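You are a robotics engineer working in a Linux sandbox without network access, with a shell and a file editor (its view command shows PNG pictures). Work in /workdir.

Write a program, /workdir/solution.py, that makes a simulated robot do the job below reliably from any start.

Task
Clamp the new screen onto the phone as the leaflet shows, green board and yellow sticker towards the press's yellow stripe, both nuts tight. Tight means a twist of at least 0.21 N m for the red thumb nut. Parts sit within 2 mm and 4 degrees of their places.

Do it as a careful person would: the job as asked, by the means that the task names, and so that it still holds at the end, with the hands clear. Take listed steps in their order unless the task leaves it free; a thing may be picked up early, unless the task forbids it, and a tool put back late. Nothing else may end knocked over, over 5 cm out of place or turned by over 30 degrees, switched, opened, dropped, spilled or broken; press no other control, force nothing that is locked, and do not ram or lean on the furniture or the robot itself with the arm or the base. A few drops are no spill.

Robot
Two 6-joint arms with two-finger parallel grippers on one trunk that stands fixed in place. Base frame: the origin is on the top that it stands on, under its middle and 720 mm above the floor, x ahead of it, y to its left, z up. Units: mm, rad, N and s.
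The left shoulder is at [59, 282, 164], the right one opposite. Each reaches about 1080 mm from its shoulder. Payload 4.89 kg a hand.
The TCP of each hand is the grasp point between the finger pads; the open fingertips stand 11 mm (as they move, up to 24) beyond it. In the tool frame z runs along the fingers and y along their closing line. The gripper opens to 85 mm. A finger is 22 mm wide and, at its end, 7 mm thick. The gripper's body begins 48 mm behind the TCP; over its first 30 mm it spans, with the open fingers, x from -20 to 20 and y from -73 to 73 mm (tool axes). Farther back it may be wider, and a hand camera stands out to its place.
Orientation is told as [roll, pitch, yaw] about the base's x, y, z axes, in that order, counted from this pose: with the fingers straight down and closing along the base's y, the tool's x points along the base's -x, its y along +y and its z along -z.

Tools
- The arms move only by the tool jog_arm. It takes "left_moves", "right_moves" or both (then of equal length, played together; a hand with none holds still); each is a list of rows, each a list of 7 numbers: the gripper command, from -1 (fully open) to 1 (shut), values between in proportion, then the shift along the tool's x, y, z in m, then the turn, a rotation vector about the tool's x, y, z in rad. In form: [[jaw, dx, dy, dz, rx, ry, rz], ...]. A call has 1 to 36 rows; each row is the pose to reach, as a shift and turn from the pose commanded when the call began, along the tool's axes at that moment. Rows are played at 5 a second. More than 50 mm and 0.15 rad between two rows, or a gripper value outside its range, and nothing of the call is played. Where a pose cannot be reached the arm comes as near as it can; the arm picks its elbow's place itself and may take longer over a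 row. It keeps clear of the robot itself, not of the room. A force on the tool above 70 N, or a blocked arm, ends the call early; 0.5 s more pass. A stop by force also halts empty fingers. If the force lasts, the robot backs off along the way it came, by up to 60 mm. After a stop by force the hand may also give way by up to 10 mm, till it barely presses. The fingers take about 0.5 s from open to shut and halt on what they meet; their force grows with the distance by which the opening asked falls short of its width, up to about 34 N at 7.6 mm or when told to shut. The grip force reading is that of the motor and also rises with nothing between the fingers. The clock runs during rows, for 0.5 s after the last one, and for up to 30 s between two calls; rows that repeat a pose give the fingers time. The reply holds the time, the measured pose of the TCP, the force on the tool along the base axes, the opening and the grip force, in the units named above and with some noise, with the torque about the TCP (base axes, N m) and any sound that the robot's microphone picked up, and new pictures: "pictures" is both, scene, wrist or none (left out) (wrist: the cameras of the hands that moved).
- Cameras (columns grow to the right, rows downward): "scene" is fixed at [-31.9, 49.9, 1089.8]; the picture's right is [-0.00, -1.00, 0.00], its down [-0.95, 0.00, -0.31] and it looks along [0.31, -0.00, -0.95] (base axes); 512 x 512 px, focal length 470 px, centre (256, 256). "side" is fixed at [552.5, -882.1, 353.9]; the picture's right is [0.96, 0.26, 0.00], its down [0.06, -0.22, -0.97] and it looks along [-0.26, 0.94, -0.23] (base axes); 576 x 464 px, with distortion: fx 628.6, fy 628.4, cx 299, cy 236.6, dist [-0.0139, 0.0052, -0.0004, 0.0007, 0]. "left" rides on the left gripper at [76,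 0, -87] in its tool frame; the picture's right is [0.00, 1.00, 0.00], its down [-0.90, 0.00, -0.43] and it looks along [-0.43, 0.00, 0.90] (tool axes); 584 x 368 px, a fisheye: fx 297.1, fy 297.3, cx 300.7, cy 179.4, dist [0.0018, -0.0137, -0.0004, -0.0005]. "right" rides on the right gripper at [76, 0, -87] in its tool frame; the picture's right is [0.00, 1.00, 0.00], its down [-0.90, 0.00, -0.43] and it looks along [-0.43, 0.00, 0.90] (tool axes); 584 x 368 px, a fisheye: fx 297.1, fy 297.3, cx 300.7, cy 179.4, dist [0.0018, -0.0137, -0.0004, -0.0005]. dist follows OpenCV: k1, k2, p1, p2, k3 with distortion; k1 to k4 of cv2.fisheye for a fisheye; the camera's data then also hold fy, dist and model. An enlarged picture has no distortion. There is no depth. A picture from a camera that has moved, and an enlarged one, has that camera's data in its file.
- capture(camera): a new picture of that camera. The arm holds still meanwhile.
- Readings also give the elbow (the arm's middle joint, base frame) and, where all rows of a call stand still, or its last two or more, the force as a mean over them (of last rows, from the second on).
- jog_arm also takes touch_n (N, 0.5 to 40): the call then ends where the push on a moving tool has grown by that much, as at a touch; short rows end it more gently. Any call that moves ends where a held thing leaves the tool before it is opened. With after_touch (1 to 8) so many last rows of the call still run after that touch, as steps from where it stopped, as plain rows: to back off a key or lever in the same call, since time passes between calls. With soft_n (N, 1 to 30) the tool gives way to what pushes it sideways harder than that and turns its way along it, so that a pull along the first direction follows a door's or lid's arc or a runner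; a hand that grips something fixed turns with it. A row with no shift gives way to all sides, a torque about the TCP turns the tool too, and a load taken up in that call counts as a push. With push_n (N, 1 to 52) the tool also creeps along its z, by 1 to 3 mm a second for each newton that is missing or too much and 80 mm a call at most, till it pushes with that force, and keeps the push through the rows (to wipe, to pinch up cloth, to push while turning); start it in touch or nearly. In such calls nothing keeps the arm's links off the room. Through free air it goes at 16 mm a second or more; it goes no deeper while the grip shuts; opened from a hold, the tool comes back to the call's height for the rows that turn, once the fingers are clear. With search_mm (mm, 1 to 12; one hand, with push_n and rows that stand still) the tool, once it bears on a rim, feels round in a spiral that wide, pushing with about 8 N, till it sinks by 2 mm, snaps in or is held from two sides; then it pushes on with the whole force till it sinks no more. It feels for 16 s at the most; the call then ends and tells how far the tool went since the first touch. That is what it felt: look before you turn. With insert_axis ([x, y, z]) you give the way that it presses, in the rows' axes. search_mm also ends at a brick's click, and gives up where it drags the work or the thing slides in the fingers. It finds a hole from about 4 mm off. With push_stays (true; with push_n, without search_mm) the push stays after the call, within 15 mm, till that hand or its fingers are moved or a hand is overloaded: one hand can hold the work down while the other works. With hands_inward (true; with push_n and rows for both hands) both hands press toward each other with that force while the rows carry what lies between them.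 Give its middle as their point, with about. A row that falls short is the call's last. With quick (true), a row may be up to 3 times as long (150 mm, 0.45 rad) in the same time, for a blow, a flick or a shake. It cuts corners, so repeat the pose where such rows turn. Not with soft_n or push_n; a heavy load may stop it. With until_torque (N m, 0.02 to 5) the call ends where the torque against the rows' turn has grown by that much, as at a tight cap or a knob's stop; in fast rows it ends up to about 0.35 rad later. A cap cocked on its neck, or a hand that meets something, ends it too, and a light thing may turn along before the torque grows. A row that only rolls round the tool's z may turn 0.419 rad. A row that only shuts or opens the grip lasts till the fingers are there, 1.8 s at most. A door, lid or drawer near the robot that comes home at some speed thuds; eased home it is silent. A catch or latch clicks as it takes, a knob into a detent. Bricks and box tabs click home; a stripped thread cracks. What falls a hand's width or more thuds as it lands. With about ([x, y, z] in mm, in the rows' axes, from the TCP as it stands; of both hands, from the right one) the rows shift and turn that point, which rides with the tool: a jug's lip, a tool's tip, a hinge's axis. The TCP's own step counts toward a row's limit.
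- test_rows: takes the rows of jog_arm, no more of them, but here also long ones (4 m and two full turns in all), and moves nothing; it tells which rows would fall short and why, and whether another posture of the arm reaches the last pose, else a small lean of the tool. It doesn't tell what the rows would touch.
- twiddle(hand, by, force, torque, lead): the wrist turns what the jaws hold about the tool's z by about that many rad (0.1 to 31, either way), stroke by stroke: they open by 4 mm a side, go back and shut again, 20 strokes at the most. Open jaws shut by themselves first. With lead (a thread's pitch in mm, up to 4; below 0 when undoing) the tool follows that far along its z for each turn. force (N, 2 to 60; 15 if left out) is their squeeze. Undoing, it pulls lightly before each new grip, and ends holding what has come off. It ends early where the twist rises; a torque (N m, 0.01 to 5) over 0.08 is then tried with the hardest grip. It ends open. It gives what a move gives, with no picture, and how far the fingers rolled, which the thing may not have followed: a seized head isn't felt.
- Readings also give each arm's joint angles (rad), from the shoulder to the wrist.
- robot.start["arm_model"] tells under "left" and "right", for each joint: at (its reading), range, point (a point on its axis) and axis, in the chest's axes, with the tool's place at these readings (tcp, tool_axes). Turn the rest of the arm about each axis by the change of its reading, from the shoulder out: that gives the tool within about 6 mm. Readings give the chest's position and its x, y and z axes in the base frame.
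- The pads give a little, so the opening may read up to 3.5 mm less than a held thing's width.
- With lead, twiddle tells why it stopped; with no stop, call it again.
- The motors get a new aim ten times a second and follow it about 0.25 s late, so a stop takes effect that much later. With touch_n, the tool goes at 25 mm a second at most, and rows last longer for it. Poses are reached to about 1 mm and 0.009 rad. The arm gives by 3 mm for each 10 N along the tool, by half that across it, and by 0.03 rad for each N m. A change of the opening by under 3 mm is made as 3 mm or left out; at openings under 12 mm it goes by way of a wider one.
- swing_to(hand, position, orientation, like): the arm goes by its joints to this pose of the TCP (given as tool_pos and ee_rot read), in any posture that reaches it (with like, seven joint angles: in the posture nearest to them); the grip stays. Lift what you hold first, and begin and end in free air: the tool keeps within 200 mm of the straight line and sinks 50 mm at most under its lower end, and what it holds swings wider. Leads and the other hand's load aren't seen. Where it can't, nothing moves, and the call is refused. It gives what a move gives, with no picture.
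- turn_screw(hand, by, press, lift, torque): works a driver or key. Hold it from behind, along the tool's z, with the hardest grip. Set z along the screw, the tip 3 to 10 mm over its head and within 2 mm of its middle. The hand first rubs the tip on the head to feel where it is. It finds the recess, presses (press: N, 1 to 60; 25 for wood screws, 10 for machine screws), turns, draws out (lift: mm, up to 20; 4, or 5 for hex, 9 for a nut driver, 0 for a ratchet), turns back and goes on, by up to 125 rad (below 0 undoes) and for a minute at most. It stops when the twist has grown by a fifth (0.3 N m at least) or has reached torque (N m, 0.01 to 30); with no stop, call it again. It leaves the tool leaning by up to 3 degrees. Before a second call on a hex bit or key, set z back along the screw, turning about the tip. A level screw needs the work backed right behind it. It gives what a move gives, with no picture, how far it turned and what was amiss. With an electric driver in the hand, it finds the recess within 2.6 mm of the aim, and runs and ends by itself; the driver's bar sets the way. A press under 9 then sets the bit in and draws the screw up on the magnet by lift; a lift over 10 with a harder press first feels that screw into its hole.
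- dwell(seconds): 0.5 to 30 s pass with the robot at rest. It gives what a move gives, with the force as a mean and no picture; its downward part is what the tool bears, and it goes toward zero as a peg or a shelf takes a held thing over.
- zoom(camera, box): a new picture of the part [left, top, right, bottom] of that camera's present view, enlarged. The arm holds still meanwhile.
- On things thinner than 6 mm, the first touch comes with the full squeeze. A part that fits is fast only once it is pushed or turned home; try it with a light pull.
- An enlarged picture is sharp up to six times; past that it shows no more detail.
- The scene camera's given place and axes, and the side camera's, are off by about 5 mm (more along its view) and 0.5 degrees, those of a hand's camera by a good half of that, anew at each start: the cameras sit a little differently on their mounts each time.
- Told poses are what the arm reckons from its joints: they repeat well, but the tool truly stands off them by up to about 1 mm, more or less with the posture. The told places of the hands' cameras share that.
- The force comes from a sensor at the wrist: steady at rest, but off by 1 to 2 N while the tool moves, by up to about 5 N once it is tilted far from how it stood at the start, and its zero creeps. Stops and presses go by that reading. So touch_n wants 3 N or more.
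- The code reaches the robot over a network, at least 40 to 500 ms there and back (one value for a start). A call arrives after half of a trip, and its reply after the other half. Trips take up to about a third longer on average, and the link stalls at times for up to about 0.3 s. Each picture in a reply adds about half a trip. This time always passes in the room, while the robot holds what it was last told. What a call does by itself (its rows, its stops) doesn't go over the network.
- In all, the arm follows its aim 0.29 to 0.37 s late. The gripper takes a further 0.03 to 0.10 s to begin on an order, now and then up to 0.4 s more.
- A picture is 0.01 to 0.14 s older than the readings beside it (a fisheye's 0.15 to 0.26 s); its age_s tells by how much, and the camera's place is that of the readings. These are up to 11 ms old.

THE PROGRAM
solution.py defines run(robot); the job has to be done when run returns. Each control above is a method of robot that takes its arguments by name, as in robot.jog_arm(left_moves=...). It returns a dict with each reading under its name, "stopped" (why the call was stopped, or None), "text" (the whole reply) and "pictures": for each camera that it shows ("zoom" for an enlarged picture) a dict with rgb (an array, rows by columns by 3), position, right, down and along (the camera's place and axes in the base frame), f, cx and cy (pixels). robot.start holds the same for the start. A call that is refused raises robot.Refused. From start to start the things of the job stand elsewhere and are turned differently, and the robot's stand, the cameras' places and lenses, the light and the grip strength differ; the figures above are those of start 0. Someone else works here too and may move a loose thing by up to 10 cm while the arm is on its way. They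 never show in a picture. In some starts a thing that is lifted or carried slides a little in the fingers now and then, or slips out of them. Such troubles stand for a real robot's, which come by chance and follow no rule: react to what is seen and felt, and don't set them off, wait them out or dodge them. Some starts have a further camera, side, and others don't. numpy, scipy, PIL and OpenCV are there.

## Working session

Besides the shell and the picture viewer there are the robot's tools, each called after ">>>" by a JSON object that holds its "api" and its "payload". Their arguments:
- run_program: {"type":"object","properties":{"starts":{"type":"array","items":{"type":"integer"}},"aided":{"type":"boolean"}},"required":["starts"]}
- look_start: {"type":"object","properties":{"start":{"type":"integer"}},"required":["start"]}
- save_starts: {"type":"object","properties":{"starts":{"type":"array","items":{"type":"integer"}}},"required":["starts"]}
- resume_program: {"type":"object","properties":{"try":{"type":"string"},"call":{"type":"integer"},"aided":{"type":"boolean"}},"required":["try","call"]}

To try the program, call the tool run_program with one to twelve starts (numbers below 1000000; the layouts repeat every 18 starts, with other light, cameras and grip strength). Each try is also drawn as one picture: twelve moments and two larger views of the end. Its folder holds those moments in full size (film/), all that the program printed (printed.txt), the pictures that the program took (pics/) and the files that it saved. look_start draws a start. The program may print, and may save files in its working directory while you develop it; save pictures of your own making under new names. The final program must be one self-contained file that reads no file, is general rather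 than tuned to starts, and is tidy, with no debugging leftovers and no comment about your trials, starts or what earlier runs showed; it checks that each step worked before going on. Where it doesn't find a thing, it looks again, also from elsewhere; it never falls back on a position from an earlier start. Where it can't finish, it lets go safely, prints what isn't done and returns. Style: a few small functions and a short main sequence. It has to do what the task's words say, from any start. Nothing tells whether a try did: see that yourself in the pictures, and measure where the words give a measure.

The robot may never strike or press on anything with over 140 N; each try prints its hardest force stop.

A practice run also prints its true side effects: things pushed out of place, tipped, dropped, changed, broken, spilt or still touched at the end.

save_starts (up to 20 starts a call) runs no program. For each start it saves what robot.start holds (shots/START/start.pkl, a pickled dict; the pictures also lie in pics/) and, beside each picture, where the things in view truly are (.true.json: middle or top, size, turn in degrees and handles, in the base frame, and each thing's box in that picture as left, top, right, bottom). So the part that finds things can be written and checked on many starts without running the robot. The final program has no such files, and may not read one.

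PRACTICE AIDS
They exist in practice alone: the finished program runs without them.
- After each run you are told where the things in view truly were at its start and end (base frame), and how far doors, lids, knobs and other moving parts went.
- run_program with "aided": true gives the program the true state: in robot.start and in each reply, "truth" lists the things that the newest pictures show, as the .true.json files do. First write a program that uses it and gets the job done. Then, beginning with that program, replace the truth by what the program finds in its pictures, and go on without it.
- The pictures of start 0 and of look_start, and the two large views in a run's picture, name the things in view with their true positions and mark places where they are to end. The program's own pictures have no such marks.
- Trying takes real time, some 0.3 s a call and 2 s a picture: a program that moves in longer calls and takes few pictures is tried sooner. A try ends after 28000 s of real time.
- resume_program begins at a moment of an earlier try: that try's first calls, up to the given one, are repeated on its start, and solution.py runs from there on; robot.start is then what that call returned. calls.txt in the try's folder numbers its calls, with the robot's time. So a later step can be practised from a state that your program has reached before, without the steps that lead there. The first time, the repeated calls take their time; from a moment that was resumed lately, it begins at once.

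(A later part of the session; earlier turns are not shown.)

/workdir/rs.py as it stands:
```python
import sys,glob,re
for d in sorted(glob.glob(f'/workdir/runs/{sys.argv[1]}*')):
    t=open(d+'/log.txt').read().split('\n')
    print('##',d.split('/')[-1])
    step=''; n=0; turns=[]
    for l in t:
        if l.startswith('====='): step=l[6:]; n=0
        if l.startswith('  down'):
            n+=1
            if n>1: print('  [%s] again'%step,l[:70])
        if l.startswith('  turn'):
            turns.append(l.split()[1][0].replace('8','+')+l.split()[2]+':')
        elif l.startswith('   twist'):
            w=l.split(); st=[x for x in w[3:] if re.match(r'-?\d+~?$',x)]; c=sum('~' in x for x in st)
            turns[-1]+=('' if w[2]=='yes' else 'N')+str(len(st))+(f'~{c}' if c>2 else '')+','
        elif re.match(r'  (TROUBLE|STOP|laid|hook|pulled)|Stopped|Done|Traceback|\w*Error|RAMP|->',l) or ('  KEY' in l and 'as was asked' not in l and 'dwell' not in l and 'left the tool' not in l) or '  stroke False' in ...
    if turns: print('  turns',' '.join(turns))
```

```bash
cd /workdir && cut -c1-220 runs/056_start40/log.txt; cut -c1-220 runs/056_start50/log.txt; python3 cum.py 056; python3 rs.py 056; ls runs/056_start40/pics | head -30
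```

```text
  spot press [('[260.62 70.12 1.73 | -0.02 0.05 62.02]', 0.05), ('[531.71 161.60 0.01 | -20.19 -0.31 -172.33]', 0.27), ('[631.31 -228.67 4.22 | -3.53 0.44 -178.33]', 0.11), ('[223.83 13.68 7.65 | 0.15 -0.19 90.05]', 0.73
cal left [222.60 11.99 0.00 | -0.02 -0.08 90.04] 0.77 [-74.40 0.47 78.72 | 154.49 -0.16 90.01]
cal left [221.98 9.84 -0.00 | -0.08 -0.07 90.02] 0.8 [-73.57 2.43 78.74 | 154.54 -0.20 90.03]
cal left [221.95 9.94 0.00 | -0.12 -0.08 90.00] 0.81 [-73.56 2.58 78.79 | 154.56 -0.16 89.96]
cal left [221.94 9.97 0.00 | -0.14 -0.09 89.95] 0.82 [-73.45 2.61 78.87 | 154.61 -0.16 89.92]
  spot press [('[249.83 54.49 -1.63 | -9.44 4.92 68.85]', 0.08), ('[628.27 -216.53 -1.74 | 0.20 -0.10 165.39]', 0.29), ('[470.80 65.89 33.09 | 4.58 9.68 130.20]', 0.07), ('[240.15 59.70 0.11 | -4.48 6.16 68.57]', 0.08), 
  spot press [('[234.69 10.24 7.90 | 0.02 -0.22 89.84]', 0.93), ('[562.58 170.26 -39.46 | 0.06 -1.60 -166.87]', 0.23)]
cal right [233.26 9.33 0.00 | -0.04 0.02 89.99] 0.26 [-76.79 0.60 85.12 | 154.61 0.02 90.01]
  spot press [('[247.70 59.21 -5.08 | -0.08 0.17 67.33]', 0.05), ('[618.57 -222.31 12.00 | 9.10 0.62 162.05]', 0.31), ('[504.98 102.65 1.66 | -4.19 -8.66 146.25]', 0.06), ('[240.04 57.13 5.96 | -5.41 7.44 68.85]', 0.08)]
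  spot press [('[234.66 10.23 7.99 | 0.03 -0.24 89.84]', 0.94), ('[563.09 170.50 -40.46 | 0.07 -1.51 -166.85]', 0.23)]
cal right [231.08 9.59 0.00 | -0.04 0.02 89.96] 0.29 [-76.68 0.89 84.94 | 154.63 0.02 90.02]
  spot press [('[247.79 58.07 -2.85 | 0.01 0.14 66.79]', 0.05), ('[629.40 -203.24 4.97 | 0.36 -0.60 -179.67]', 0.13), ('[508.44 104.62 -1.59 | -0.05 -4.69 146.50]', 0.07), ('[242.97 65.59 3.13 | 2.29 -8.07 63.57]', 0.08)
  spot press [('[234.67 10.23 7.98 | 0.02 -0.22 89.83]', 0.94), ('[562.59 170.20 -39.32 | 0.08 -1.65 -166.85]', 0.23)]
cal right [232.23 9.53 0.00 | -0.04 0.02 89.90] 0.25 [-76.72 0.74 85.02 | 154.62 0.03 90.02]
Stopped: the press could not be measured. Not done: fit the red pad, fit the phone body, fit the screen, fit the blue pad, fit the pressure bar, fit the collar, fit the collar, fit the thumb nut, fit the thumb nut, tight
  spot press [('[636.91 -275.41 4.49 | -6.33 1.11 -177.57]', 0.12), ('[219.49 9.35 1.69 | -0.20 0.01 90.08]', 0.81), ('[635.48 82.23 16.10 | -4.61 -1.82 168.02]', 0.15), ('[223.86 11.42 1.58 | 0.18 -0.25 89.95]', 0.74)]
cal left [222.77 8.96 0.00 | -0.01 -0.05 89.87] 0.77 [-75.36 0.42 84.77 | 154.44 -0.09 90.04]
cal left [221.75 9.58 0.00 | -0.06 0.01 89.87] 0.82 [-74.15 -0.52 84.64 | 154.49 -0.18 90.03]
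cal left [221.66 9.73 -0.00 | -0.03 -0.02 89.77] 0.82 [-74.19 -0.19 84.71 | 154.51 -0.10 89.91]
cal left [221.71 9.74 0.00 | -0.03 -0.04 89.75] 0.83 [-74.08 0.06 84.82 | 154.54 -0.05 89.88]
  spot press [('[220.86 53.23 21.05 | 8.94 -0.18 90.32]', 0.41), ('[634.01 -240.71 4.56 | 0.12 -0.07 -177.60]', 0.13), ('[467.00 126.36 -7.29 | -7.48 2.43 158.25]', 0.05), ('[215.74 68.35 -12.09 | 8.01 0.00 90.21]', 0.46
cal right [225.91 67.59 0.00 | -24.10 0.02 90.05] 0.21 [-73.43 -0.46 76.86 | 154.57 0.13 90.02]
  spot press [('[220.95 54.01 24.34 | 9.70 -0.12 90.09]', 0.44), ('[682.11 -240.32 -66.24 | -0.61 10.37 -178.03]', 0.13), ('[461.08 126.44 -3.29 | -0.38 -1.67 162.41]', 0.06), ('[216.22 68.66 -12.67 | 8.56 0.02 90.16]', 
cal right [226.06 66.95 0.00 | -25.57 0.02 90.09] 0.22 [-72.19 -0.44 73.89 | 154.57 0.13 90.02]
  spot press [('[235.07 71.96 -10.44 | -2.81 0.17 83.30]', 0.16), ('[633.18 -217.83 -0.76 | -0.78 -0.03 -171.77]', 0.06), ('[642.00 93.20 -0.68 | -10.26 -1.69 168.24]', 0.27), ('[466.56 125.06 -0.57 | -5.54 0.40 160.46]'
  spot press [('[215.49 -1.46 3.42 | 0.10 0.21 90.20]', 0.94), ('[646.35 76.91 -0.24 | -9.73 0.28 167.85]', 0.16)]
cal right [225.11 -16.73 -0.00 | -0.07 -0.07 91.14] 0.27 [-79.87 -0.41 90.51 | 150.36 0.27 90.00]
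Stopped: the press could not be measured. Not done: fit the red pad, fit the phone body, fit the screen, fit the blue pad, fit the pressure bar, fit the collar, fit the collar, fit the thumb nut, fit the thumb nut, tight
## 056_start37 
    - 0.15 | no 3 2 3 3 3 (2069,2164) 
    + 0.37 | no 0 6 6 7 6 (2160,2164) 
    - -0.23 | yes 27 33 32 25 40 (2160,2209) | yes -31 (2160,2208) | yes 42 (2160,2212) 
    + -0.17 | yes 7 11 22 25 36 (2191,2212) | yes -28 (2190,2212) | yes 32 40 (2196,2212) 
    - -0.54 | yes 48 (2196,2212) | yes -32 (2196,2212) | yes 49 (2196,2215) 
    + -0.09 | yes 52 (2198,2215) | yes -6 4 -23 (2198,2215) | yes 50 (2202,2215) 
## 056_start40 
## 056_start43 
    - 0.48 | no 3 2 2 3 2 (2073,2162) 
    + 0.41 | no 4 6 5 8 8 (2165,2162) 
    - 0.33 | yes 25 28~ 33 32 35 (2165,2206) | yes -29 (2165,2205) | yes 39 (2165,2209) 
    + 0.21 | yes 22 24 26 27 37 (2187,2209) | yes -13 -19 -19 -15 -21 (2179,2209) | yes 29 25 27 39 (2190,2209) 
    - 0.16 | yes 48 (2191,2210) | yes -29 (2191,2210) | yes 46 (2191,2213) 
    + 0.15 | yes 9 8 2 39 (2193,2213) | yes -28 (2193,2213) | yes 47 (2196,2213) 
## 056_start50 
## 056_start51 
    - 0.94 | no 2 1 3 2 3 (2073,2162) 
    + 0.74 | no 4 4 3 2 3 (2156,2162) 
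    - 0.54 | yes 28 27 34 34 37 (2156,2220) | yes -20 -38 (2156,2219) | yes 39 (2156,2220) 
    + 0.14 | yes 26 25 30 34 43 (2190,2220) | yes -18 -36 (2189,2220) | yes 41 (2191,2220) 
    - 0.15 | yes -1 -6 37 (2191,2220) | yes -22 (2191,2220) | yes 39 (2191,2222) 
    + 0.48 | yes 3 -3 18 34 52 (2194,2222) | yes -18 -32 (2193,2222) | yes 40 (2193,2222) 
## 056_start69 
    - 0.56 | no 4 3 3 2 3 (2070,2162) 
    + 0.42 | no 2 4 2 3 3 (2161,2161) 
    - 0.29 | no 11~ 14 12~ 18 11 (2114,2329) 
    + 0.74 | yes 14 9 -7 15 35 (2115,2311) | yes -39 (2115,2311) | yes 42 (2115,2311) 
    - 0.37 | yes 17 6 6 -4 43 (2114,2311) | yes -26 (2114,2311) | yes 43 (2114,2311) 
    + 0.57 | yes 14 11 1 15 35 (2114,2316) | yes -38 (2114,2316) | yes 44 (2114,2316) 
    - -0.05 | yes 13 4 1 -7 46 (2114,2316) | yes -22 (2114,2316) | yes 40 (2114,2316) 
## 056_start37
  [pressure bar 408.6] again   down False [0.12 0.06 10.46 | 0.07 -0.06 -0.14] [ 0.4  0.1 -2. ] [-0
  [pressure bar 408.6] again   down False [0.88 0.18 36.42 | 0.07 -0.24 -0.02] [ 0.  -0.5 -2.4] [0.
  [pressure bar 408.6] again   down True [-0.59 -0.29 0.02 | -0.08 0.08 -0.03] [ 0.  -0.1  1.2] [0.
Done: the screen is clamped and both nuts are tight.
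  turns -0.15:N16, +0.37:N16, --0.23:16,1,1, +-0.17:7,1,2, --0.54:1,1,1, +-0.09:1,3,1,
## 056_start40
Stopped: the press could not be measured. Not done: fit the red pad, fit the phone body, fit the screen, fit the blue pad, fit the
## 056_start43
  [blue pad 309.4] again   down True [0.05 0.23 0.45 | 0.05 0.15 -0.27] [ 0.  -0.9  4.8] [-0.14
[pressure bar 360.1]  TROUBLE the fingers met something beside the pressure bar stopped in row 6 (right hand): the force on the tool changed by as muc
  [collar 515.2] again   down True [0.28 -0.08 -1.37 | 0.04 3.43 0.02] [ 1.  -0.3  0.4] [0.02
Done: the screen is clamped and both nuts are tight.
  turns -0.48:N16, +0.41:N16, -0.33:14,1,1, +0.21:8,6,4, -0.16:1,1,1, +0.15:4,1,1,
## 056_start50
Stopped: the press could not be measured. Not done: fit the red pad, fit the phone body, fit the screen, fit the blue pad, fit the
## 056_start51
  [thumb nut 513.2] again   down False [0.66 -0.01 6.91 | -0.04 -1.01 -0.10] [-0.9  1.2  1.4] [0
Done: the screen is clamped and both nuts are tight.
  turns -0.94:N16, +0.74:N16, -0.54:15,2,1, +0.14:11,2,1, -0.15:3,1,1, +0.48:13,2,1,
## 056_start69
[]  KEY 1 jog_arm head pan, tilt [-0.002, 1.201]
[]  KEY 2 jog_arm head pan, tilt [-0.002, 1.201]
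[]  KEY 3 jog_arm head pan, tilt [-0.002, 1.201]
[]  KEY 4 jog_arm head pan, tilt [-0.002, 1.201]
[]  KEY 5 jog_arm head pan, tilt [-0.002, 1.201]
[]  KEY 7 jog_arm head pan, tilt [-0.002, 1.201]
[]  KEY 8 jog_arm head pan, tilt [-0.002, 1.201]
[]  KEY 11 jog_arm head pan, tilt [-0.002, 1.201]
[]  KEY 13 jog_arm head pan, tilt [-0.002, 1.201]
[]  KEY 14 jog_arm head pan, tilt [-0.002, 1.201]
[]  KEY 16 jog_arm head pan, tilt [-0.002, 1.201]
[]  KEY 17 jog_arm head pan, tilt [-0.002, 1.201]
[]  KEY 19 jog_arm head pan, tilt [-0.002, 1.201]
[]  KEY 21 jog_arm head pan, tilt [-0.002, 1.201]
[]  KEY 22 jog_arm head pan, tilt [-0.002, 1.201]
[]  KEY 23 jog_arm head pan, tilt [-0.002, 1.201]
[]  KEY 24 jog_arm head pan, tilt [-0.002, 1.201]
[]  KEY 25 jog_arm head pan, tilt [-0.002, 1.201]
[]  KEY 26 jog_arm head pan, tilt [-0.002, 1.201]
[]  KEY 27 jog_arm head pan, tilt [-0.002, 1.201]
[]  KEY 28 jog_arm head pan, tilt [-0.002, 1.201]
[]  KEY 30 jog_arm head pan, tilt [-0.002, 1.201]
[]  KEY 31 jog_arm head pan, tilt [-0.002, 1.201]
[]  KEY 34 jog_arm head pan, tilt [-0.002, 1.201]
[]  KEY 35 jog_arm head pan, tilt [-0.002, 1.201]
[]  KEY 36 jog_arm head pan, tilt [-0.002, 1.201]
[]  KEY 38 jog_arm head pan, tilt [-0.002, 1.201]
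[]  KEY 39 jog_arm head pan, tilt [-0.002, 1.201]
[]  KEY 41 jog_arm head pan, tilt [-0.002, 1.201]
[]  KEY 43 jog_arm head pan, tilt [-0.002, 1.201]
[red pad 148.4]  KEY 46 jog_arm head pan, tilt [-0.002, 1.201]
[red pad 148.4]  KEY 47 jog_arm head pan, tilt [-0.002, 1.201]
[red pad 148.4]  KEY 49 jog_arm head pan, tilt [-0.002, 1.201]
[red pad 148.4]  KEY 51 jog_arm head pan, tilt [-0.002, 1.201]
[red pad 148.4]  KEY 52 jog_arm head pan, tilt [-0.002, 1.201]
[red pad 148.4]  KEY 53 jog_arm head pan, tilt [-0.002, 1.201]
[red pad 148.4]  KEY 55 jog_arm head pan, tilt [-0.002, 1.201]
[red pad 148.4]  KEY 56 jog_arm head pan, tilt [-0.002, 1.201]
[red pad 148.4]  KEY 57 jog_arm head pan, tilt [-0.002, 1.201]
[red pad 148.4]  KEY 60 jog_arm head pan, tilt [-0.002, 1.201]
[red pad 148.4]  KEY 61 jog_arm head pan, tilt [-0.002, 1.201]
[red pad 148.4]  KEY 63 jog_arm head pan, tilt [-0.002, 1.201]
[red pad 148.4]  KEY 64 jog_arm head pan, tilt [-0.002, 1.201]
[red pad 148.4]  KEY 66 jog_arm head pan, tilt [-0.002, 1.201]
[red pad 148.4]  KEY 67 jog_arm head pan, tilt [-0.002, 1.201]
[red pad 148.4]  KEY 68 jog_arm head pan, tilt [-0.002, 1.201]
[phone body 192.1]  KEY 71 jog_arm head pan, tilt [-0.002, 1.201]
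[phone body 192.1]  KEY 72 jog_arm head pan, tilt [-0.002, 1.201]
[phone body 192.1]  KEY 73 jog_arm head pan, tilt [-0.002, 1.201]
[phone body 192.1]  KEY 74 jog_arm head pan, tilt [-0.002, 1.201]
[phone body 192.1]  KEY 75 jog_arm head pan, tilt [-0.002, 1.201]
[phone body 192.1]  KEY 76 jog_arm head pan, tilt [-0.002, 1.201]
[phone body 192.1]  KEY 77 jog_arm head pan, tilt [-0.002, 1.201]
[phone body 192.1]  KEY 78 jog_arm head pan, tilt [-0.002, 1.201]
[phone body 192.1]  KEY 80 jog_arm head pan, tilt [-0.002, 1.201]
[phone body 192.1]  KEY 82 jog_arm head pan, tilt [-0.002, 1.201]
[phone body 192.1]  KEY 84 jog_arm head pan, tilt [-0.002, 1.201]
[phone body 192.1]  KEY 85 jog_arm head pan, tilt [-0.002, 1.201]
[phone body 192.1]  KEY 86 jog_arm head pan, tilt [-0.002, 1.201]
[phone body 192.1]  KEY 88 jog_arm head pan, tilt [-0.002, 1.201]
[phone body 192.1]  KEY 89 jog_arm head pan, tilt [-0.002, 1.201]
[phone body 192.1]  STOP 90 jog_arm stopped in row 6 (left hand): the held thing left the tool; the commanded pose is now the measured one
[phone body 192.1]  KEY 90 jog_arm head pan, tilt [-0.002, 1.201]
[phone body 192.1]  KEY 90 jog_arm heard thud
[phone body 192.1]  TROUBLE the left arm stopped in row 6 (left hand): the held thing left the tool; the commanded pose is now the measured one stop
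[phone body 192.1]  KEY 91 jog_arm head pan, tilt [-0.002, 1.201]
[phone body 192.1]  KEY 92 jog_arm head pan, tilt [-0.002, 1.201]
[phone body 192.1]  KEY 93 jog_arm head pan, tilt [-0.002, 1.201]
[phone body 192.1]  KEY 94 jog_arm head pan, tilt [-0.002, 1.201]
[phone body 192.1]  KEY 95 jog_arm head pan, tilt [-0.002, 1.201]
[phone body 192.1]  KEY 98 jog_arm head pan, tilt [-0.002, 1.201]
[phone body 192.1]  KEY 101 jog_arm head pan, tilt [-0.002, 1.201]
[phone body 192.1]  KEY 104 jog_arm head pan, tilt [-0.002, 1.201]
[phone body 192.1]  KEY 105 jog_arm head pan, tilt [-0.002, 1.201]
[phone body 192.1]  KEY 107 jog_arm head pan, tilt [-0.002, 1.201]
[phone body 192.1]  KEY 108 jog_arm head pan, tilt [-0.002, 1.201]
[phone body 192.1]  KEY 110 jog_arm head pan, tilt [-0.002, 1.201]
[phone body 192.1]  KEY 112 jog_arm head pan, tilt [-0.002, 1.201]
[phone body 192.1]  KEY 114 jog_arm head pan, tilt [-0.002, 1.201]
[phone body 192.1]  KEY 116 jog_arm head pan, tilt [-0.002, 1.201]
[phone body 192.1]  KEY 117 jog_arm head pan, tilt [-0.002, 1.201]
[phone body 192.1]  KEY 118 jog_arm head pan, tilt [-0.002, 1.201]
[phone body 192.1]  KEY 120 jog_arm head pan, tilt [-0.002, 1.201]
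[phone body 192.1]  KEY 121 jog_arm head pan, tilt [-0.002, 1.201]
[phone body 192.1]  KEY 122 jog_arm head pan, tilt [-0.002, 1.201]
[phone body 192.1]  KEY 125 jog_arm head pan, tilt [-0.002, 1.201]
[phone body 192.1]  KEY 126 jog_arm head pan, tilt [-0.002, 1.201]
[phone body 192.1]  KEY 128 jog_arm head pan, tilt [-0.002, 1.201]
[phone body 192.1]  KEY 129 jog_arm head pan, tilt [-0.002, 1.201]
[phone body 192.1]  KEY 131 jog_arm head pan, tilt [-0.002, 1.201]
[phone body 192.1]  KEY 132 jog_arm head pan, tilt [-0.002, 1.201]
[phone body 192.1]  KEY 133 jog_arm head pan, tilt [-0.002, 1.201]
[screen 378.9]  KEY 137 jog_arm head pan, tilt [-0.002, 1.201]
[screen 378.9]  KEY 139 jog_arm head pan, tilt [-0.002, 1.201]
[screen 378.9]  KEY 141 jog_arm head pan, tilt [-0.002, 1.201]
[screen 378.9]  KEY 142 jog_arm head pan, tilt [-0.002, 1.201]
[screen 378.9]  KEY 143 jog_arm head pan, tilt [-0.002, 1.201]
[screen 378.9]  KEY 145 jog_arm head pan, tilt [-0.002, 1.201]
[screen 378.9]  KEY 146 jog_arm head pan, tilt [-0.002, 1.201]
[screen 378.9]  KEY 147 jog_arm head pan, tilt [-0.002, 1.201]
[screen 378.9]  KEY 150 jog_arm head pan, tilt [-0.002, 1.201]
[screen 378.9]  KEY 151 jog_arm head pan, tilt [-0.002, 1.201]
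[screen 378.9]  KEY 153 jog_arm head pan, tilt [-0.002, 1.201]
[screen 378.9]  KEY 154 jog_arm head pan, tilt [-0.002, 1.201]
[screen 378.9]  KEY 156 jog_arm head pan, tilt [-0.002, 1.201]
[screen 378.9]  KEY 157 jog_arm head pan, tilt [-0.002, 1.201]
[screen 378.9]  KEY 158 jog_arm head pan, tilt [-0.002, 1.201]
[blue pad 419.4]  KEY 162 jog_arm head pan, tilt [-0.002, 1.201]
[blue pad 419.4]  KEY 164 jog_arm head pan, tilt [-0.002, 1.201]
[blue pad 419.4]  KEY 166 jog_arm head pan, tilt [-0.002, 1.201]
[blue pad 419.4]  KEY 167 jog_arm head pan, tilt [-0.002, 1.201]
[blue pad 419.4]  KEY 168 jog_arm head pan, tilt [-0.002, 1.201]
[blue pad 419.4]  KEY 170 jog_arm head pan, tilt [-0.002, 1.201]
[blue pad 419.4]  KEY 171 jog_arm head pan, tilt [-0.002, 1.201]
[blue pad 419.4]  KEY 172 jog_arm head pan, tilt [-0.002, 1.201]
[blue pad 419.4]  KEY 175 jog_arm head pan, tilt [-0.002, 1.201]
[blue pad 419.4]  KEY 176 jog_arm head pan, tilt [-0.002, 1.201]
[blue pad 419.4]  KEY 178 jog_arm head pan, tilt [-0.002, 1.201]
[blue pad 419.4]  KEY 179 jog_arm head pan, tilt [-0.002, 1.201]
[blue pad 419.4]  KEY 181 jog_arm head pan, tilt [-0.002, 1.201]
[blue pad 419.4]  KEY 182 jog_arm head pan, tilt [-0.002, 1.201]
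[blue pad 419.4]  KEY 183 jog_arm head pan, tilt [-0.002, 1.201]
[pressure bar 454.2]  KEY 187 jog_arm head pan, tilt [-0.002, 1.201]
< truncated lines 204-379 >
...mb nut 894.4]  KEY 447 jog_arm head pan, tilt [-0.002, 1.201]
[thumb nut 894.4]  KEY 448 jog_arm head pan, tilt [-0.002, 1.201]
[thumb nut 894.4]  KEY 451 jog_arm head pan, tilt [-0.002, 1.201]
[thumb nut 894.4]  KEY 452 jog_arm head pan, tilt [-0.002, 1.201]
[thumb nut 894.4]  KEY 453 jog_arm head pan, tilt [-0.002, 1.201]
[thumb nut 894.4]  KEY 456 jog_arm head pan, tilt [-0.002, 1.201]
[thumb nut 894.4]  KEY 457 jog_arm head pan, tilt [-0.002, 1.201]
[thumb nut 894.4]  KEY 459 jog_arm head pan, tilt [-0.002, 1.201]
[thumb nut 894.4]  KEY 460 jog_arm head pan, tilt [-0.002, 1.201]
[thumb nut 894.4]  KEY 461 jog_arm head pan, tilt [-0.002, 1.201]
[thumb nut 894.4]  KEY 462 jog_arm head pan, tilt [-0.002, 1.201]
[thumb nut 894.4]  KEY 463 jog_arm head pan, tilt [-0.002, 1.201]
[thumb nut 894.4]  KEY 465 jog_arm head pan, tilt [-0.002, 1.201]
[thumb nut 894.4]  KEY 466 jog_arm head pan, tilt [-0.002, 1.201]
[thumb nut 894.4]  KEY 467 jog_arm head pan, tilt [-0.002, 1.201]
[thumb nut 894.4]  KEY 468 jog_arm head pan, tilt [-0.002, 1.201]
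[thumb nut 894.4]  KEY 469 jog_arm head pan, tilt [-0.002, 1.201]
[thumb nut 894.4]  KEY 471 jog_arm head pan, tilt [-0.002, 1.201]
[thumb nut 894.4]  KEY 472 jog_arm head pan, tilt [-0.002, 1.201]
[thumb nut 894.4]  KEY 473 jog_arm head pan, tilt [-0.002, 1.201]
[thumb nut 894.4]  KEY 474 jog_arm head pan, tilt [-0.002, 1.201]
[thumb nut 894.4]  KEY 475 jog_arm head pan, tilt [-0.002, 1.201]
[thumb nut 894.4]  KEY 477 jog_arm head pan, tilt [-0.002, 1.201]
[thumb nut 894.4]  KEY 478 jog_arm head pan, tilt [-0.002, 1.201]
[thumb nut 894.4]  KEY 479 jog_arm head pan, tilt [-0.002, 1.201]
[thumb nut 894.4]  KEY 480 jog_arm head pan, tilt [-0.002, 1.201]
[thumb nut 894.4]  KEY 481 jog_arm head pan, tilt [-0.002, 1.201]
[thumb nut 894.4]  KEY 483 jog_arm head pan, tilt [-0.002, 1.201]
[thumb nut 894.4]  KEY 484 jog_arm head pan, tilt [-0.002, 1.201]
[thumb nut 894.4]  KEY 485 jog_arm head pan, tilt [-0.002, 1.201]
[thumb nut 894.4]  KEY 486 jog_arm head pan, tilt [-0.002, 1.201]
[thumb nut 894.4]  KEY 487 jog_arm head pan, tilt [-0.002, 1.201]
[thumb nut 894.4]  KEY 489 jog_arm head pan, tilt [-0.002, 1.201]
[thumb nut 894.4]  KEY 490 jog_arm head pan, tilt [-0.002, 1.201]
[thumb nut 894.4]  KEY 491 jog_arm head pan, tilt [-0.002, 1.201]
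[thumb nut 894.4]  KEY 492 jog_arm head pan, tilt [-0.002, 1.201]
[thumb nut 894.4]  KEY 493 jog_arm head pan, tilt [-0.002, 1.201]
[thumb nut 894.4]  KEY 495 jog_arm head pan, tilt [-0.002, 1.201]
[thumb nut 894.4]  KEY 496 jog_arm head pan, tilt [-0.002, 1.201]
[thumb nut 894.4]  KEY 497 jog_arm head pan, tilt [-0.002, 1.201]
[thumb nut 894.4]  KEY 498 jog_arm head pan, tilt [-0.002, 1.201]
[thumb nut 894.4]  KEY 499 jog_arm head pan, tilt [-0.002, 1.201]
[thumb nut 894.4]  KEY 501 jog_arm head pan, tilt [-0.002, 1.201]
[thumb nut 894.4]  KEY 502 jog_arm head pan, tilt [-0.002, 1.201]
[thumb nut 894.4]  KEY 503 jog_arm head pan, tilt [-0.002, 1.201]
[thumb nut 894.4]  KEY 504 jog_arm head pan, tilt [-0.002, 1.201]
[thumb nut 894.4]  KEY 505 jog_arm head pan, tilt [-0.002, 1.201]
[thumb nut 894.4]  KEY 506 jog_arm head pan, tilt [-0.002, 1.201]
[thumb nut 894.4]  KEY 509 jog_arm head pan, tilt [-0.002, 1.201]
[thumb nut 894.4]  KEY 510 jog_arm head pan, tilt [-0.002, 1.201]
[thumb nut 894.4]  KEY 512 jog_arm head pan, tilt [-0.002, 1.201]
[thumb nut 894.4]  KEY 514 jog_arm head pan, tilt [-0.002, 1.201]
[thumb nut 894.4]  KEY 515 jog_arm head pan, tilt [-0.002, 1.201]
[thumb nut 894.4]  KEY 516 jog_arm head pan, tilt [-0.002, 1.201]
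[thumb nut 894.4]  KEY 517 jog_arm head pan, tilt [-0.002, 1.201]
[thumb nut 894.4]  KEY 518 jog_arm head pan, tilt [-0.002, 1.201]
[thumb nut 894.4]  KEY 519 jog_arm head pan, tilt [-0.002, 1.201]
[thumb nut 894.4]  KEY 520 jog_arm head pan, tilt [-0.002, 1.201]
[thumb nut 894.4]  KEY 521 jog_arm head pan, tilt [-0.002, 1.201]
[thumb nut 894.4]  KEY 522 jog_arm head pan, tilt [-0.002, 1.201]
[thumb nut 894.4]  KEY 523 jog_arm head pan, tilt [-0.002, 1.201]
[thumb nut 894.4]  KEY 524 jog_arm head pan, tilt [-0.002, 1.201]
[thumb nut 894.4]  KEY 525 jog_arm head pan, tilt [-0.002, 1.201]
[thumb nut 894.4]  KEY 526 jog_arm head pan, tilt [-0.002, 1.201]
[thumb nut 894.4]  KEY 527 jog_arm head pan, tilt [-0.002, 1.201]
[thumb nut 894.4]  KEY 528 jog_arm head pan, tilt [-0.002, 1.201]
[thumb nut 894.4]  KEY 529 jog_arm head pan, tilt [-0.002, 1.201]
[thumb nut 894.4]  KEY 530 jog_arm head pan, tilt [-0.002, 1.201]
[thumb nut 894.4]  KEY 531 jog_arm head pan, tilt [-0.002, 1.201]
[thumb nut 894.4]  KEY 532 jog_arm head pan, tilt [-0.002, 1.201]
[thumb nut 894.4]  KEY 533 jog_arm head pan, tilt [-0.002, 1.201]
[thumb nut 894.4]  KEY 534 jog_arm head pan, tilt [-0.002, 1.201]
[thumb nut 894.4]  KEY 535 jog_arm head pan, tilt [-0.002, 1.201]
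[thumb nut 894.4]  KEY 538 jog_arm head pan, tilt [-0.002, 1.201]
[thumb nut 894.4]  KEY 539 jog_arm head pan, tilt [-0.002, 1.201]
[thumb nut 894.4]  KEY 541 jog_arm head pan, tilt [-0.002, 1.201]
[thumb nut 894.4]  KEY 543 jog_arm head pan, tilt [-0.002, 1.201]
[thumb nut 894.4]  KEY 544 jog_arm head pan, tilt [-0.002, 1.201]
[thumb nut 894.4]  KEY 545 jog_arm head pan, tilt [-0.002, 1.201]
[thumb nut 894.4]  KEY 546 jog_arm head pan, tilt [-0.002, 1.201]
[thumb nut 894.4]  KEY 547 jog_arm head pan, tilt [-0.002, 1.201]
[thumb nut 894.4]  KEY 548 jog_arm head pan, tilt [-0.002, 1.201]
[thumb nut 894.4]  KEY 549 jog_arm head pan, tilt [-0.002, 1.201]
[thumb nut 894.4]  KEY 550 jog_arm head pan, tilt [-0.002, 1.201]
[thumb nut 894.4]  KEY 551 jog_arm head pan, tilt [-0.002, 1.201]
[thumb nut 894.4]  KEY 552 jog_arm head pan, tilt [-0.002, 1.201]
[thumb nut 894.4]  KEY 553 jog_arm head pan, tilt [-0.002, 1.201]
[thumb nut 894.4]  KEY 554 jog_arm head pan, tilt [-0.002, 1.201]
[thumb nut 894.4]  KEY 555 jog_arm head pan, tilt [-0.002, 1.201]
[thumb nut 894.4]  KEY 556 jog_arm head pan, tilt [-0.002, 1.201]
[thumb nut 894.4]  KEY 557 jog_arm head pan, tilt [-0.002, 1.201]
[thumb nut 894.4]  KEY 558 jog_arm head pan, tilt [-0.002, 1.201]
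[thumb nut 894.4]  KEY 559 jog_arm head pan, tilt [-0.002, 1.201]
[thumb nut 894.4]  KEY 560 jog_arm head pan, tilt [-0.002, 1.201]
[thumb nut 894.4]  KEY 561 jog_arm head pan, tilt [-0.002, 1.201]
[thumb nut 894.4]  KEY 562 jog_arm head pan, tilt [-0.002, 1.201]
[thumb nut 894.4]  KEY 563 jog_arm head pan, tilt [-0.002, 1.201]
[thumb nut 894.4]  KEY 564 jog_arm head pan, tilt [-0.002, 1.201]
[thumb nut 894.4]  KEY 565 jog_arm head pan, tilt [-0.002, 1.201]
[thumb nut 894.4]  KEY 568 jog_arm head pan, tilt [-0.002, 1.201]
[thumb nut 894.4]  KEY 569 jog_arm head pan, tilt [-0.002, 1.201]
[thumb nut 894.4]  KEY 571 jog_arm head pan, tilt [-0.002, 1.201]
[thumb nut 894.4]  KEY 573 jog_arm head pan, tilt [-0.002, 1.201]
[thumb nut 894.4]  KEY 574 jog_arm head pan, tilt [-0.002, 1.201]
[thumb nut 894.4]  KEY 575 jog_arm head pan, tilt [-0.002, 1.201]
[thumb nut 894.4]  KEY 576 jog_arm head pan, tilt [-0.002, 1.201]
[thumb nut 894.4]  KEY 577 jog_arm head pan, tilt [-0.002, 1.201]
[thumb nut 894.4]  KEY 578 jog_arm head pan, tilt [-0.002, 1.201]
[thumb nut 894.4]  KEY 579 jog_arm head pan, tilt [-0.002, 1.201]
[thumb nut 894.4]  KEY 580 jog_arm head pan, tilt [-0.002, 1.201]
[thumb nut 894.4]  KEY 581 jog_arm head pan, tilt [-0.002, 1.201]
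[thumb nut 894.4]  KEY 582 jog_arm head pan, tilt [-0.002, 1.201]
[thumb nut 894.4]  KEY 583 jog_arm head pan, tilt [-0.002, 1.201]
[thumb nut 894.4]  KEY 584 jog_arm head pan, tilt [-0.002, 1.201]
[thumb nut 894.4]  KEY 585 jog_arm head pan, tilt [-0.002, 1.201]
[thumb nut 894.4]  KEY 586 jog_arm head pan, tilt [-0.002, 1.201]
[thumb nut 894.4]  KEY 587 jog_arm head pan, tilt [-0.002, 1.201]
[thumb nut 894.4]  KEY 588 jog_arm head pan, tilt [-0.002, 1.201]
[thumb nut 894.4]  KEY 589 jog_arm head pan, tilt [-0.002, 1.201]
[thumb nut 894.4]  KEY 590 jog_arm head pan, tilt [-0.002, 1.201]
[thumb nut 894.4]  KEY 591 jog_arm head pan, tilt [-0.002, 1.201]
[thumb nut 894.4]  KEY 592 jog_arm head pan, tilt [-0.002, 1.201]
[thumb nut 894.4]  KEY 593 jog_arm head pan, tilt [-0.002, 1.201]
[thumb nut 894.4]  KEY 594 jog_arm head pan, tilt [-0.002, 1.201]
[thumb nut 894.4]  KEY 595 jog_arm head pan, tilt [-0.002, 1.201]
[thumb nut 894.4]  KEY 596 jog_arm head pan, tilt [-0.002, 1.201]
[thumb nut 894.4]  KEY 597 jog_arm head pan, tilt [-0.002, 1.201]
[thumb nut 894.4]  KEY 598 jog_arm head pan, tilt [-0.002, 1.201]
[thumb nut 894.4]  KEY 599 jog_arm head pan, tilt [-0.002, 1.201]
[thumb nut 894.4]  KEY 600 jog_arm head pan, tilt [-0.002, 1.201]
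[thumb nut 894.4]  KEY 601 jog_arm head pan, tilt [-0.002, 1.201]
[thumb nut 894.4]  KEY 602 jog_arm head pan, tilt [-0.002, 1.201]
[thumb nut 894.4]  KEY 603 jog_arm head pan, tilt [-0.002, 1.201]
[thumb nut 894.4]  KEY 604 jog_arm head pan, tilt [-0.002, 1.201]
[thumb nut 894.4]  KEY 605 jog_arm head pan, tilt [-0.002, 1.201]
[thumb nut 894.4]  KEY 606 jog_arm head pan, tilt [-0.002, 1.201]
[thumb nut 894.4]  KEY 607 jog_arm head pan, tilt [-0.002, 1.201]
[thumb nut 894.4]  KEY 608 jog_arm head pan, tilt [-0.002, 1.201]
[thumb nut 894.4]  KEY 609 jog_arm head pan, tilt [-0.002, 1.201]
[thumb nut 894.4]  KEY 610 jog_arm head pan, tilt [-0.002, 1.201]
[thumb nut 894.4]  KEY 611 jog_arm head pan, tilt [-0.002, 1.201]
[thumb nut 894.4]  KEY 613 jog_arm head pan, tilt [-0.002, 1.201]
[thumb nut 894.4]  KEY 616 jog_arm head pan, tilt [-0.002, 1.201]
[thumb nut 894.4]  KEY 617 jog_arm head pan, tilt [-0.002, 1.201]
[thumb nut 894.4]  KEY 619 jog_arm head pan, tilt [-0.002, 1.201]
[thumb nut 894.4]  KEY 621 jog_arm head pan, tilt [-0.002, 1.201]
[thumb nut 894.4]  KEY 622 jog_arm head pan, tilt [-0.002, 1.201]
[thumb nut 894.4]  KEY 623 jog_arm head pan, tilt [-0.002, 1.201]
[thumb nut 894.4]  KEY 624 jog_arm head pan, tilt [-0.002, 1.201]
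[thumb nut 894.4]  KEY 625 jog_arm head pan, tilt [-0.002, 1.201]
[thumb nut 894.4]  KEY 626 jog_arm head pan, tilt [-0.002, 1.201]
[thumb nut 894.4]  KEY 627 jog_arm head pan, tilt [-0.002, 1.201]
[thumb nut 894.4]  KEY 628 jog_arm head pan, tilt [-0.002, 1.201]
[thumb nut 894.4]  KEY 629 jog_arm head pan, tilt [-0.002, 1.201]
[thumb nut 894.4]  KEY 630 jog_arm head pan, tilt [-0.002, 1.201]
[thumb nut 894.4]  KEY 631 jog_arm head pan, tilt [-0.002, 1.201]
[thumb nut 894.4]  KEY 632 jog_arm head pan, tilt [-0.002, 1.201]
[thumb nut 894.4]  KEY 633 jog_arm head pan, tilt [-0.002, 1.201]
[thumb nut 894.4]  KEY 634 jog_arm head pan, tilt [-0.002, 1.201]
[thumb nut 894.4]  KEY 635 jog_arm head pan, tilt [-0.002, 1.201]
[thumb nut 894.4]  KEY 636 jog_arm head pan, tilt [-0.002, 1.201]
[thumb nut 894.4]  KEY 637 jog_arm head pan, tilt [-0.002, 1.201]
[thumb nut 894.4]  KEY 640 jog_arm head pan, tilt [-0.002, 1.201]
[thumb nut 894.4]  KEY 641 jog_arm head pan, tilt [-0.002, 1.201]
[thumb nut 894.4]  KEY 643 jog_arm head pan, tilt [-0.002, 1.201]
[thumb nut 894.4]  KEY 645 jog_arm head pan, tilt [-0.002, 1.201]
[thumb nut 894.4]  KEY 646 jog_arm head pan, tilt [-0.002, 1.201]
[thumb nut 894.4]  KEY 647 jog_arm head pan, tilt [-0.002, 1.201]
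[thumb nut 894.4]  KEY 648 jog_arm head pan, tilt [-0.002, 1.201]
[thumb nut 894.4]  KEY 649 jog_arm head pan, tilt [-0.002, 1.201]
[thumb nut 894.4]  KEY 650 jog_arm head pan, tilt [-0.002, 1.201]
[thumb nut 894.4]  KEY 651 jog_arm head pan, tilt [-0.002, 1.201]
[thumb nut 894.4]  KEY 652 jog_arm head pan, tilt [-0.002, 1.201]
[thumb nut 894.4]  KEY 653 jog_arm head pan, tilt [-0.002, 1.201]
[thumb nut 894.4]  KEY 654 jog_arm head pan, tilt [-0.002, 1.201]
[thumb nut 894.4]  KEY 655 jog_arm head pan, tilt [-0.002, 1.201]
[thumb nut 894.4]  KEY 656 jog_arm head pan, tilt [-0.002, 1.201]
[thumb nut 894.4]  KEY 657 jog_arm head pan, tilt [-0.002, 1.201]
[thumb nut 894.4]  KEY 658 jog_arm head pan, tilt [-0.002, 1.201]
[thumb nut 894.4]  KEY 661 jog_arm head pan, tilt [-0.002, 1.201]
[thumb nut 894.4]  KEY 662 jog_arm head pan, tilt [-0.002, 1.201]
[thumb nut 894.4]  KEY 664 jog_arm head pan, tilt [-0.002, 1.201]
[thumb nut 894.4]  KEY 666 jog_arm head pan, tilt [-0.002, 1.201]
[thumb nut 894.4]  KEY 667 jog_arm head pan, tilt [-0.002, 1.201]
[thumb nut 894.4]  KEY 668 jog_arm head pan, tilt [-0.002, 1.201]
[thumb nut 894.4]  KEY 669 jog_arm head pan, tilt [-0.002, 1.201]
[thumb nut 894.4]  KEY 670 jog_arm head pan, tilt [-0.002, 1.201]
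[thumb nut 894.4]  KEY 671 jog_arm head pan, tilt [-0.002, 1.201]
[thumb nut 894.4]  KEY 672 jog_arm head pan, tilt [-0.002, 1.201]
[thumb nut 894.4]  KEY 673 jog_arm head pan, tilt [-0.002, 1.201]
[thumb nut 894.4]  KEY 674 jog_arm head pan, tilt [-0.002, 1.201]
[thumb nut 894.4]  KEY 675 jog_arm head pan, tilt [-0.002, 1.201]
[thumb nut 894.4]  KEY 676 jog_arm head pan, tilt [-0.002, 1.201]
[thumb nut 894.4]  KEY 677 jog_arm head pan, tilt [-0.002, 1.201]
[thumb nut 894.4]  KEY 678 jog_arm head pan, tilt [-0.002, 1.201]
[thumb nut 894.4]  KEY 679 jog_arm head pan, tilt [-0.002, 1.201]
[thumb nut 894.4]  KEY 680 jog_arm head pan, tilt [-0.002, 1.201]
[thumb nut 894.4]  KEY 681 jog_arm head pan, tilt [-0.002, 1.201]
[thumb nut 894.4]  KEY 682 jog_arm head pan, tilt [-0.002, 1.201]
[thumb nut 894.4]  KEY 685 jog_arm head pan, tilt [-0.002, 1.201]
[thumb nut 894.4]  KEY 686 jog_arm head pan, tilt [-0.002, 1.201]
[thumb nut 894.4]  KEY 688 jog_arm head pan, tilt [-0.002, 1.201]
[thumb nut 894.4]  KEY 690 jog_arm head pan, tilt [-0.002, 1.201]
[thumb nut 894.4]  KEY 691 jog_arm head pan, tilt [-0.002, 1.201]
[thumb nut 894.4]  KEY 692 jog_arm head pan, tilt [-0.002, 1.201]
[thumb nut 894.4]  KEY 693 jog_arm head pan, tilt [-0.002, 1.201]
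[thumb nut 894.4]  KEY 694 jog_arm head pan, tilt [-0.002, 1.201]
[thumb nut 894.4]  KEY 695 jog_arm head pan, tilt [-0.002, 1.201]
[thumb nut 894.4]  KEY 696 jog_arm head pan, tilt [-0.002, 1.201]
[thumb nut 894.4]  KEY 697 jog_arm head pan, tilt [-0.002, 1.201]
[thumb nut 894.4]  KEY 698 jog_arm head pan, tilt [-0.002, 1.201]
[thumb nut 894.4]  KEY 699 jog_arm head pan, tilt [-0.002, 1.201]
[thumb nut 894.4]  KEY 700 jog_arm head pan, tilt [-0.002, 1.201]
Done: the screen is clamped and both nuts are tight.
[thumb nut 894.4]  KEY 701 jog_arm head pan, tilt [-0.002, 1.201]
[thumb nut 894.4]  KEY 702 jog_arm head pan, tilt [-0.002, 1.201]
[thumb nut 894.4]  KEY 703 jog_arm head pan, tilt [-0.002, 1.201]
[thumb nut 894.4]  KEY 704 jog_arm head pan, tilt [-0.002, 1.201]
[thumb nut 894.4]  KEY 705 jog_arm head pan, tilt [-0.002, 1.201]
  turns -0.56:N16, +0.42:N16, -0.29:N33~12, +0.74:7,1,1, -0.37:5,1,1, +0.57:7,1,1, --0.05:6,1,1,
000_left.json
000_left.png
000_right.json
000_right.png
000_scene.json
000_scene.png
000_side.json
000_side.png
009_left.json
009_left.png
013_left.json
013_left.png
014_scene.json
014_scene.png
017_zoom.json
017_zoom.png
021_zoom.json
021_zoom.png
025_zoom.json
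025_zoom.png
028_zoom.json
028_zoom.png
044_right.json
044_right.png
048_right.json
048_right.png
049_scene.json
049_scene.png
055_zoom.json
055_zoom.png
```

```bash
cd /workdir && cat src/b_vision.py; cat lib2.py
```

```text
# ---------------------------------------------------------------- seeing

CELL = 2.0
BENCH = np.stack(np.meshgrid(np.arange(-140, 700, CELL), np.arange(-480, 560, CELL), indexing="ij"), -1)
CONTRAST = {"red": (1, -1, 0), "blue": (-1, 0, 1), "green": (-1, 1, 0), "yellow": (1, 0, -1), "orange": (1, 0, -1),
            "dark": (-0.33, -0.33, -0.33), "pale": (0.4, 0, 0.6)}


def camera_pose(picture):
    axes = np.array([picture["right"], picture["down"], picture["along"]]).T
    matrix = pose(*picture["position"])
    matrix[:3, :3] = Rotation.from_matrix(axes).as_matrix()
    return matrix


class View:
    """A picture and the pose of its camera."""

    def __init__(self, picture, camera=None):
        self.data = picture
        self.camera = camera_pose(picture) if camera is None else camera
        self.rgb = gaussian_filter(picture["rgb"].astype(np.float32), (0.8, 0.8, 0))
        self.hidden = np.zeros(self.rgb.shape[:2], np.uint8)

    def behind(self, solids):
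        """The same view, with whatever lies behind these convex solids left out."""
        view = copy(self)
        view.hidden = self.hidden.copy()
        for points in solids:
            hull = cv2.convexHull(self.project(points).clip(-9999, 9999).astype(np.int32))
            cv2.fillConvexPoly(view.hidden, hull, 1)
            cv2.polylines(view.hidden, [hull], True, 1, int(self.data["f"] / 100) + 2)
        return view

    def project(self, points, change=np.eye(4)):
        """Pixels of points in the base frame."""
        local = moved(inv(self.camera @ change), points)
        across, depth = norm(local[..., :2], axis=-1) + 1e-9, local[..., 2]
        if self.data.get("model") == "fisheye":
            angle = np.arctan2(across, depth)
            radius = angle * np.polyval([*self.data["dist"][::-1], 1], angle ** 2)
        else:
            radius = across / np.maximum(depth, 1e-3)
        centre = [self.data["cx"] - 0.5, self.data["cy"] - 0.5]
        return local[..., :2] * (self.data["f"] * radius / across)[..., None] + centre

    def colours(self, z):
        """Masks over BENCH of the colours seen on the level z, judged against the mat's."""
        pixels = self.project(np.dstack([BENCH, np.full(BENCH.shape[:2], z)])).astype(np.float32)
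        rgb = cv2.remap(self.rgb, pixels, None, cv2.INTER_LINEAR) + 4
        seen = rgb.max(2) > 5
        logs = np.log(rgb / mat_colour(rgb[seen]))
        red, blue, light = logs[..., 0] - logs[..., 1], logs[..., 2] - logs[..., 1], logs.mean(2)
        mat = (abs(red) < 0.085) & (abs(blue) < 0.13) & (light > -1.3)
        grey = ~mat & (red > -0.05) & (red < 0.5) & (blue > -0.2)
        masks = {"mat": mat, "red": (red > 0.6) & (blue > -0.45), "blue": (red < -0.2) & (blue > 0.3),
                 "green": (red < -0.11) & (blue < 0), "yellow": (red > 0.15) & (blue < -0.4),
                 "dark": grey & (light < -0.4), "pale": grey & (light > -0.5), "white": grey & (light > 0.1)}
        return {name: (mask & seen).astype(np.float32) for name, mask in masks.items()}


def mat_colour(samples):
    """The commonest greenish colour among the samples."""
    hues = np.log(samples[:, [0, 2]] / samples[:, [1]])
    counts, reds, blues = np.histogram2d(*hues.T, bins=(35, 50), range=((-0.8, -0.1), (-0.6, 0.4)))
    red, blue = np.unravel_index(gaussian_filter(counts, 1).argmax(), counts.shape)
    distance = norm(hues - [reds[red] + 0.01, blues[blue] + 0.01], axis=1)
    return np.median(samples[distance < distance.min() + 0.08], 0)


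def at(field, points):
    """Values of a field over BENCH at these points."""
    cells = (np.atleast_2d(points)[:, :2] - BENCH[0, 0]) / CELL
    return map_coordinates(field, cells.T, order=1, mode="nearest")


def paint(image, points, value, origin=BENCH[0, 0]):
    """Fill the outline of points, as seen from above."""
    cells = np.round((points[:, :2] - origin) / CELL * 16).astype(np.int32)
    cv2.fillConvexPoly(image, cv2.convexHull(cells[:, ::-1].copy()), value, shift=4)


def distance_to(mask):
    return CELL * cv2.distanceTransform((mask == 0).astype(np.uint8), cv2.DIST_L2, 5)


def spot(view, thing, z=0.0):
    """Where the thing's pattern of colours shows, lying at height z: (score, pose), best first."""
    masks = view.colours(z + thing.height)
    plain = len({face.colour for face in thing.faces}) == 1  # then it must stand out from its ground
    fields = [0.5 + 0.5 * masks["mat"] - plain * masks[thing.faces[0].colour]]
    fields += [masks.get(face.colour) if face.sign > 0 else None for face in thing.faces]
    half = int((np.hypot(thing.length, thing.width) / 2 + 12) / CELL)
    origin = np.full(2, -half * CELL)
    best, best_yaw = np.zeros((2, *BENCH.shape[:2]))
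    for yaw in np.arange(0, 2 * np.pi / thing.ways, np.pi / 36) if thing.ways else [0]:
        labels = np.full((2 * half + 1,) * 2, -1, np.int32)
        for margin, label in ((18, 0), (6, -1)):
            ring = slab(thing.length + margin, thing.width + margin, 14, [0])
            paint(labels, moved(pose(yaw=yaw), ring), label, origin)
        for label, face in enumerate(thing.faces, 1):
            paint(labels, moved(pose(yaw=yaw), face.points), label, origin)
        score = np.ones(BENCH.shape[:2])
        for label, field in enumerate(fields):
            if field is not None:
                region = (labels == label).astype(np.float32)
                score *= cv2.filter2D(field, -1, region / region.sum()).clip(0)
        best_yaw[score > best] = yaw
        best = np.maximum(best, score)
    found = []
    while best.max() > 0.2 and len(found) < 4:
        cell = np.unravel_index(best.argmax(), best.shape)
        found.append((best[cell], pose(*BENCH[cell], z, yaw=best_yaw[cell])))
        best[norm(BENCH - BENCH[cell], axis=2) < 0.7 * thing.length] = 0
    return found


def edges(view, face, place, reach, change):
    """Find a face's outline within reach (mm) of where it should show.

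    Returns, for each point of the outline that lies in the picture: the point on the thing,
    the pixel found, the outline's normal in mm per pixel, and whether the edge is clear.
    """
    corners = view.project(moved(place, face.points), change).astype(np.float32)
    hull = cv2.convexHull(corners, returnPoints=False)[:, 0]
    points, normals = [], []
    for i, j in zip(hull, np.roll(hull, -1)):
        count = int(norm(face.points[j] - face.points[i]) / 1.5) + 1
        points += list(np.linspace(face.points[i], face.points[j], 2 * count + 1)[1::2])
        normals += [(corners[j] - corners[i])[::-1] * [1, -1]] * count
    points, normals = np.array(points), np.array(normals) / (norm(normals, axis=1)[:, None] + 1e-9)
    pixels = view.project(moved(place, points), change)
    scale = view.data["f"] / norm(moved(place, points.mean(0)) - view.camera[:3, 3])
    steps = np.arange(-int(reach * scale) - 3, int(reach * scale) + 4)
    rays = pixels[:, None] + normals[:, None] * steps[:, None]
    profile = cv2.remap(view.rgb, rays.astype(np.float32), None, cv2.INTER_LINEAR, borderMode=cv2.BORDER_REPLICATE)
    if face.colour in CONTRAST:
        slope = (profile[:, :-2] - profile[:, 2:]) @ CONTRAST[face.colour] * face.sign
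    else:  # white may show lighter or darker than its ground
        ratio = np.log((profile[:, :-2] + 20) / (profile[:, 2:] + 20))
        slope = 250 * norm(ratio - 0.6 * ratio.mean(2, keepdims=True), axis=2)
    peak = (slope * (1 - 0.5 * (steps[1:-1] / steps[-1]) ** 2))[:, 1:-1].argmax(1) + 1
    before, top, after = (slope[np.arange(len(peak)), peak + k] for k in (-1, 0, 1))
    offset = steps[1:-1][peak] + (0.5 * (before - after) / np.minimum(before - 2 * top + after, -1e-3)).clip(-1, 1)
    clear = (top > max(5, 0.25 * np.percentile(top, 80))) & (peak > 1) & (peak < slope.shape[1] - 2)
    inside = ((pixels > 2) & (pixels < np.array(view.hidden.shape[::-1]) - 3)).all(1)
    inside &= map_coordinates(view.hidden, pixels.T[::-1], order=0) == 0
    return [a[inside] for a in (points, pixels + normals * offset[:, None], normals / scale, clear)]


def fit(views, thing, guess, spread, reach, squeeze=1e-6, camera_spread=()):
    """Fit the thing's outlines to the pictures, from a guess that is good to about spread.

    Returns its pose, the share of its outlines that the pictures bear out, and the change of
    the camera's mount, which is fitted too if camera_spread is given.
    """
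    spread = np.r_[spread, squeeze, camera_spread]
    state = np.zeros(len(spread))

    def unpack(values):
        return guess @ pose(*values[:6]) @ np.diag([1, 1 + values[6], 1, 1]), pose(*values[7:])

    def misses(values):
        place, change = unpack(values)
        return np.concatenate([((view.project(moved(place, points), change) - pixels) * normals).sum(1)
                               for view, (points, pixels, normals, _) in zip(views, found)])

    for span in np.geomspace(reach, 0.8, 5):
        place, change = unpack(state)
        found = [[np.concatenate(column) for column in
                  zip(*[edges(view, face, place, span, change) for face in thing.faces])] for view in views]
        clear = np.concatenate([columns[3] for columns in found])
        if clear.sum() < 12:
            return guess, 0.0, np.eye(4)
        weight = np.sqrt(clear.sum() / len(views) / 8) * 0.15

        def residuals(values):
            return np.r_[soften(misses(values)[clear], span / 4), weight * soften(values / spread, 2.0)]

        state = least_squares(residuals, state, x_scale=spread, max_nfev=12).x
    support = np.mean(clear & (abs(misses(state)) < 0.5))
    return guess @ pose(*state[:6]), support, pose(*state[7:])


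def soften(errors, scale):
    """Errors as least squares should see them, so that those far beyond scale count little."""
    return np.sign(errors) * scale * np.sqrt(np.log1p((errors / scale) ** 2))

import json,glob,pickle,sys
exec(open('/workdir/src/a_models.py').read()+open('/workdir/src/b_vision.py').read()+open('/workdir/src/c_arm.py').read()+open('/workdir/src/d_job.py').read())
from PIL import Image
def pic(path):
    d=json.load(open(path.replace('.png','.json'))); d['rgb']=np.array(Image.open(path).convert('RGB')); return d
```

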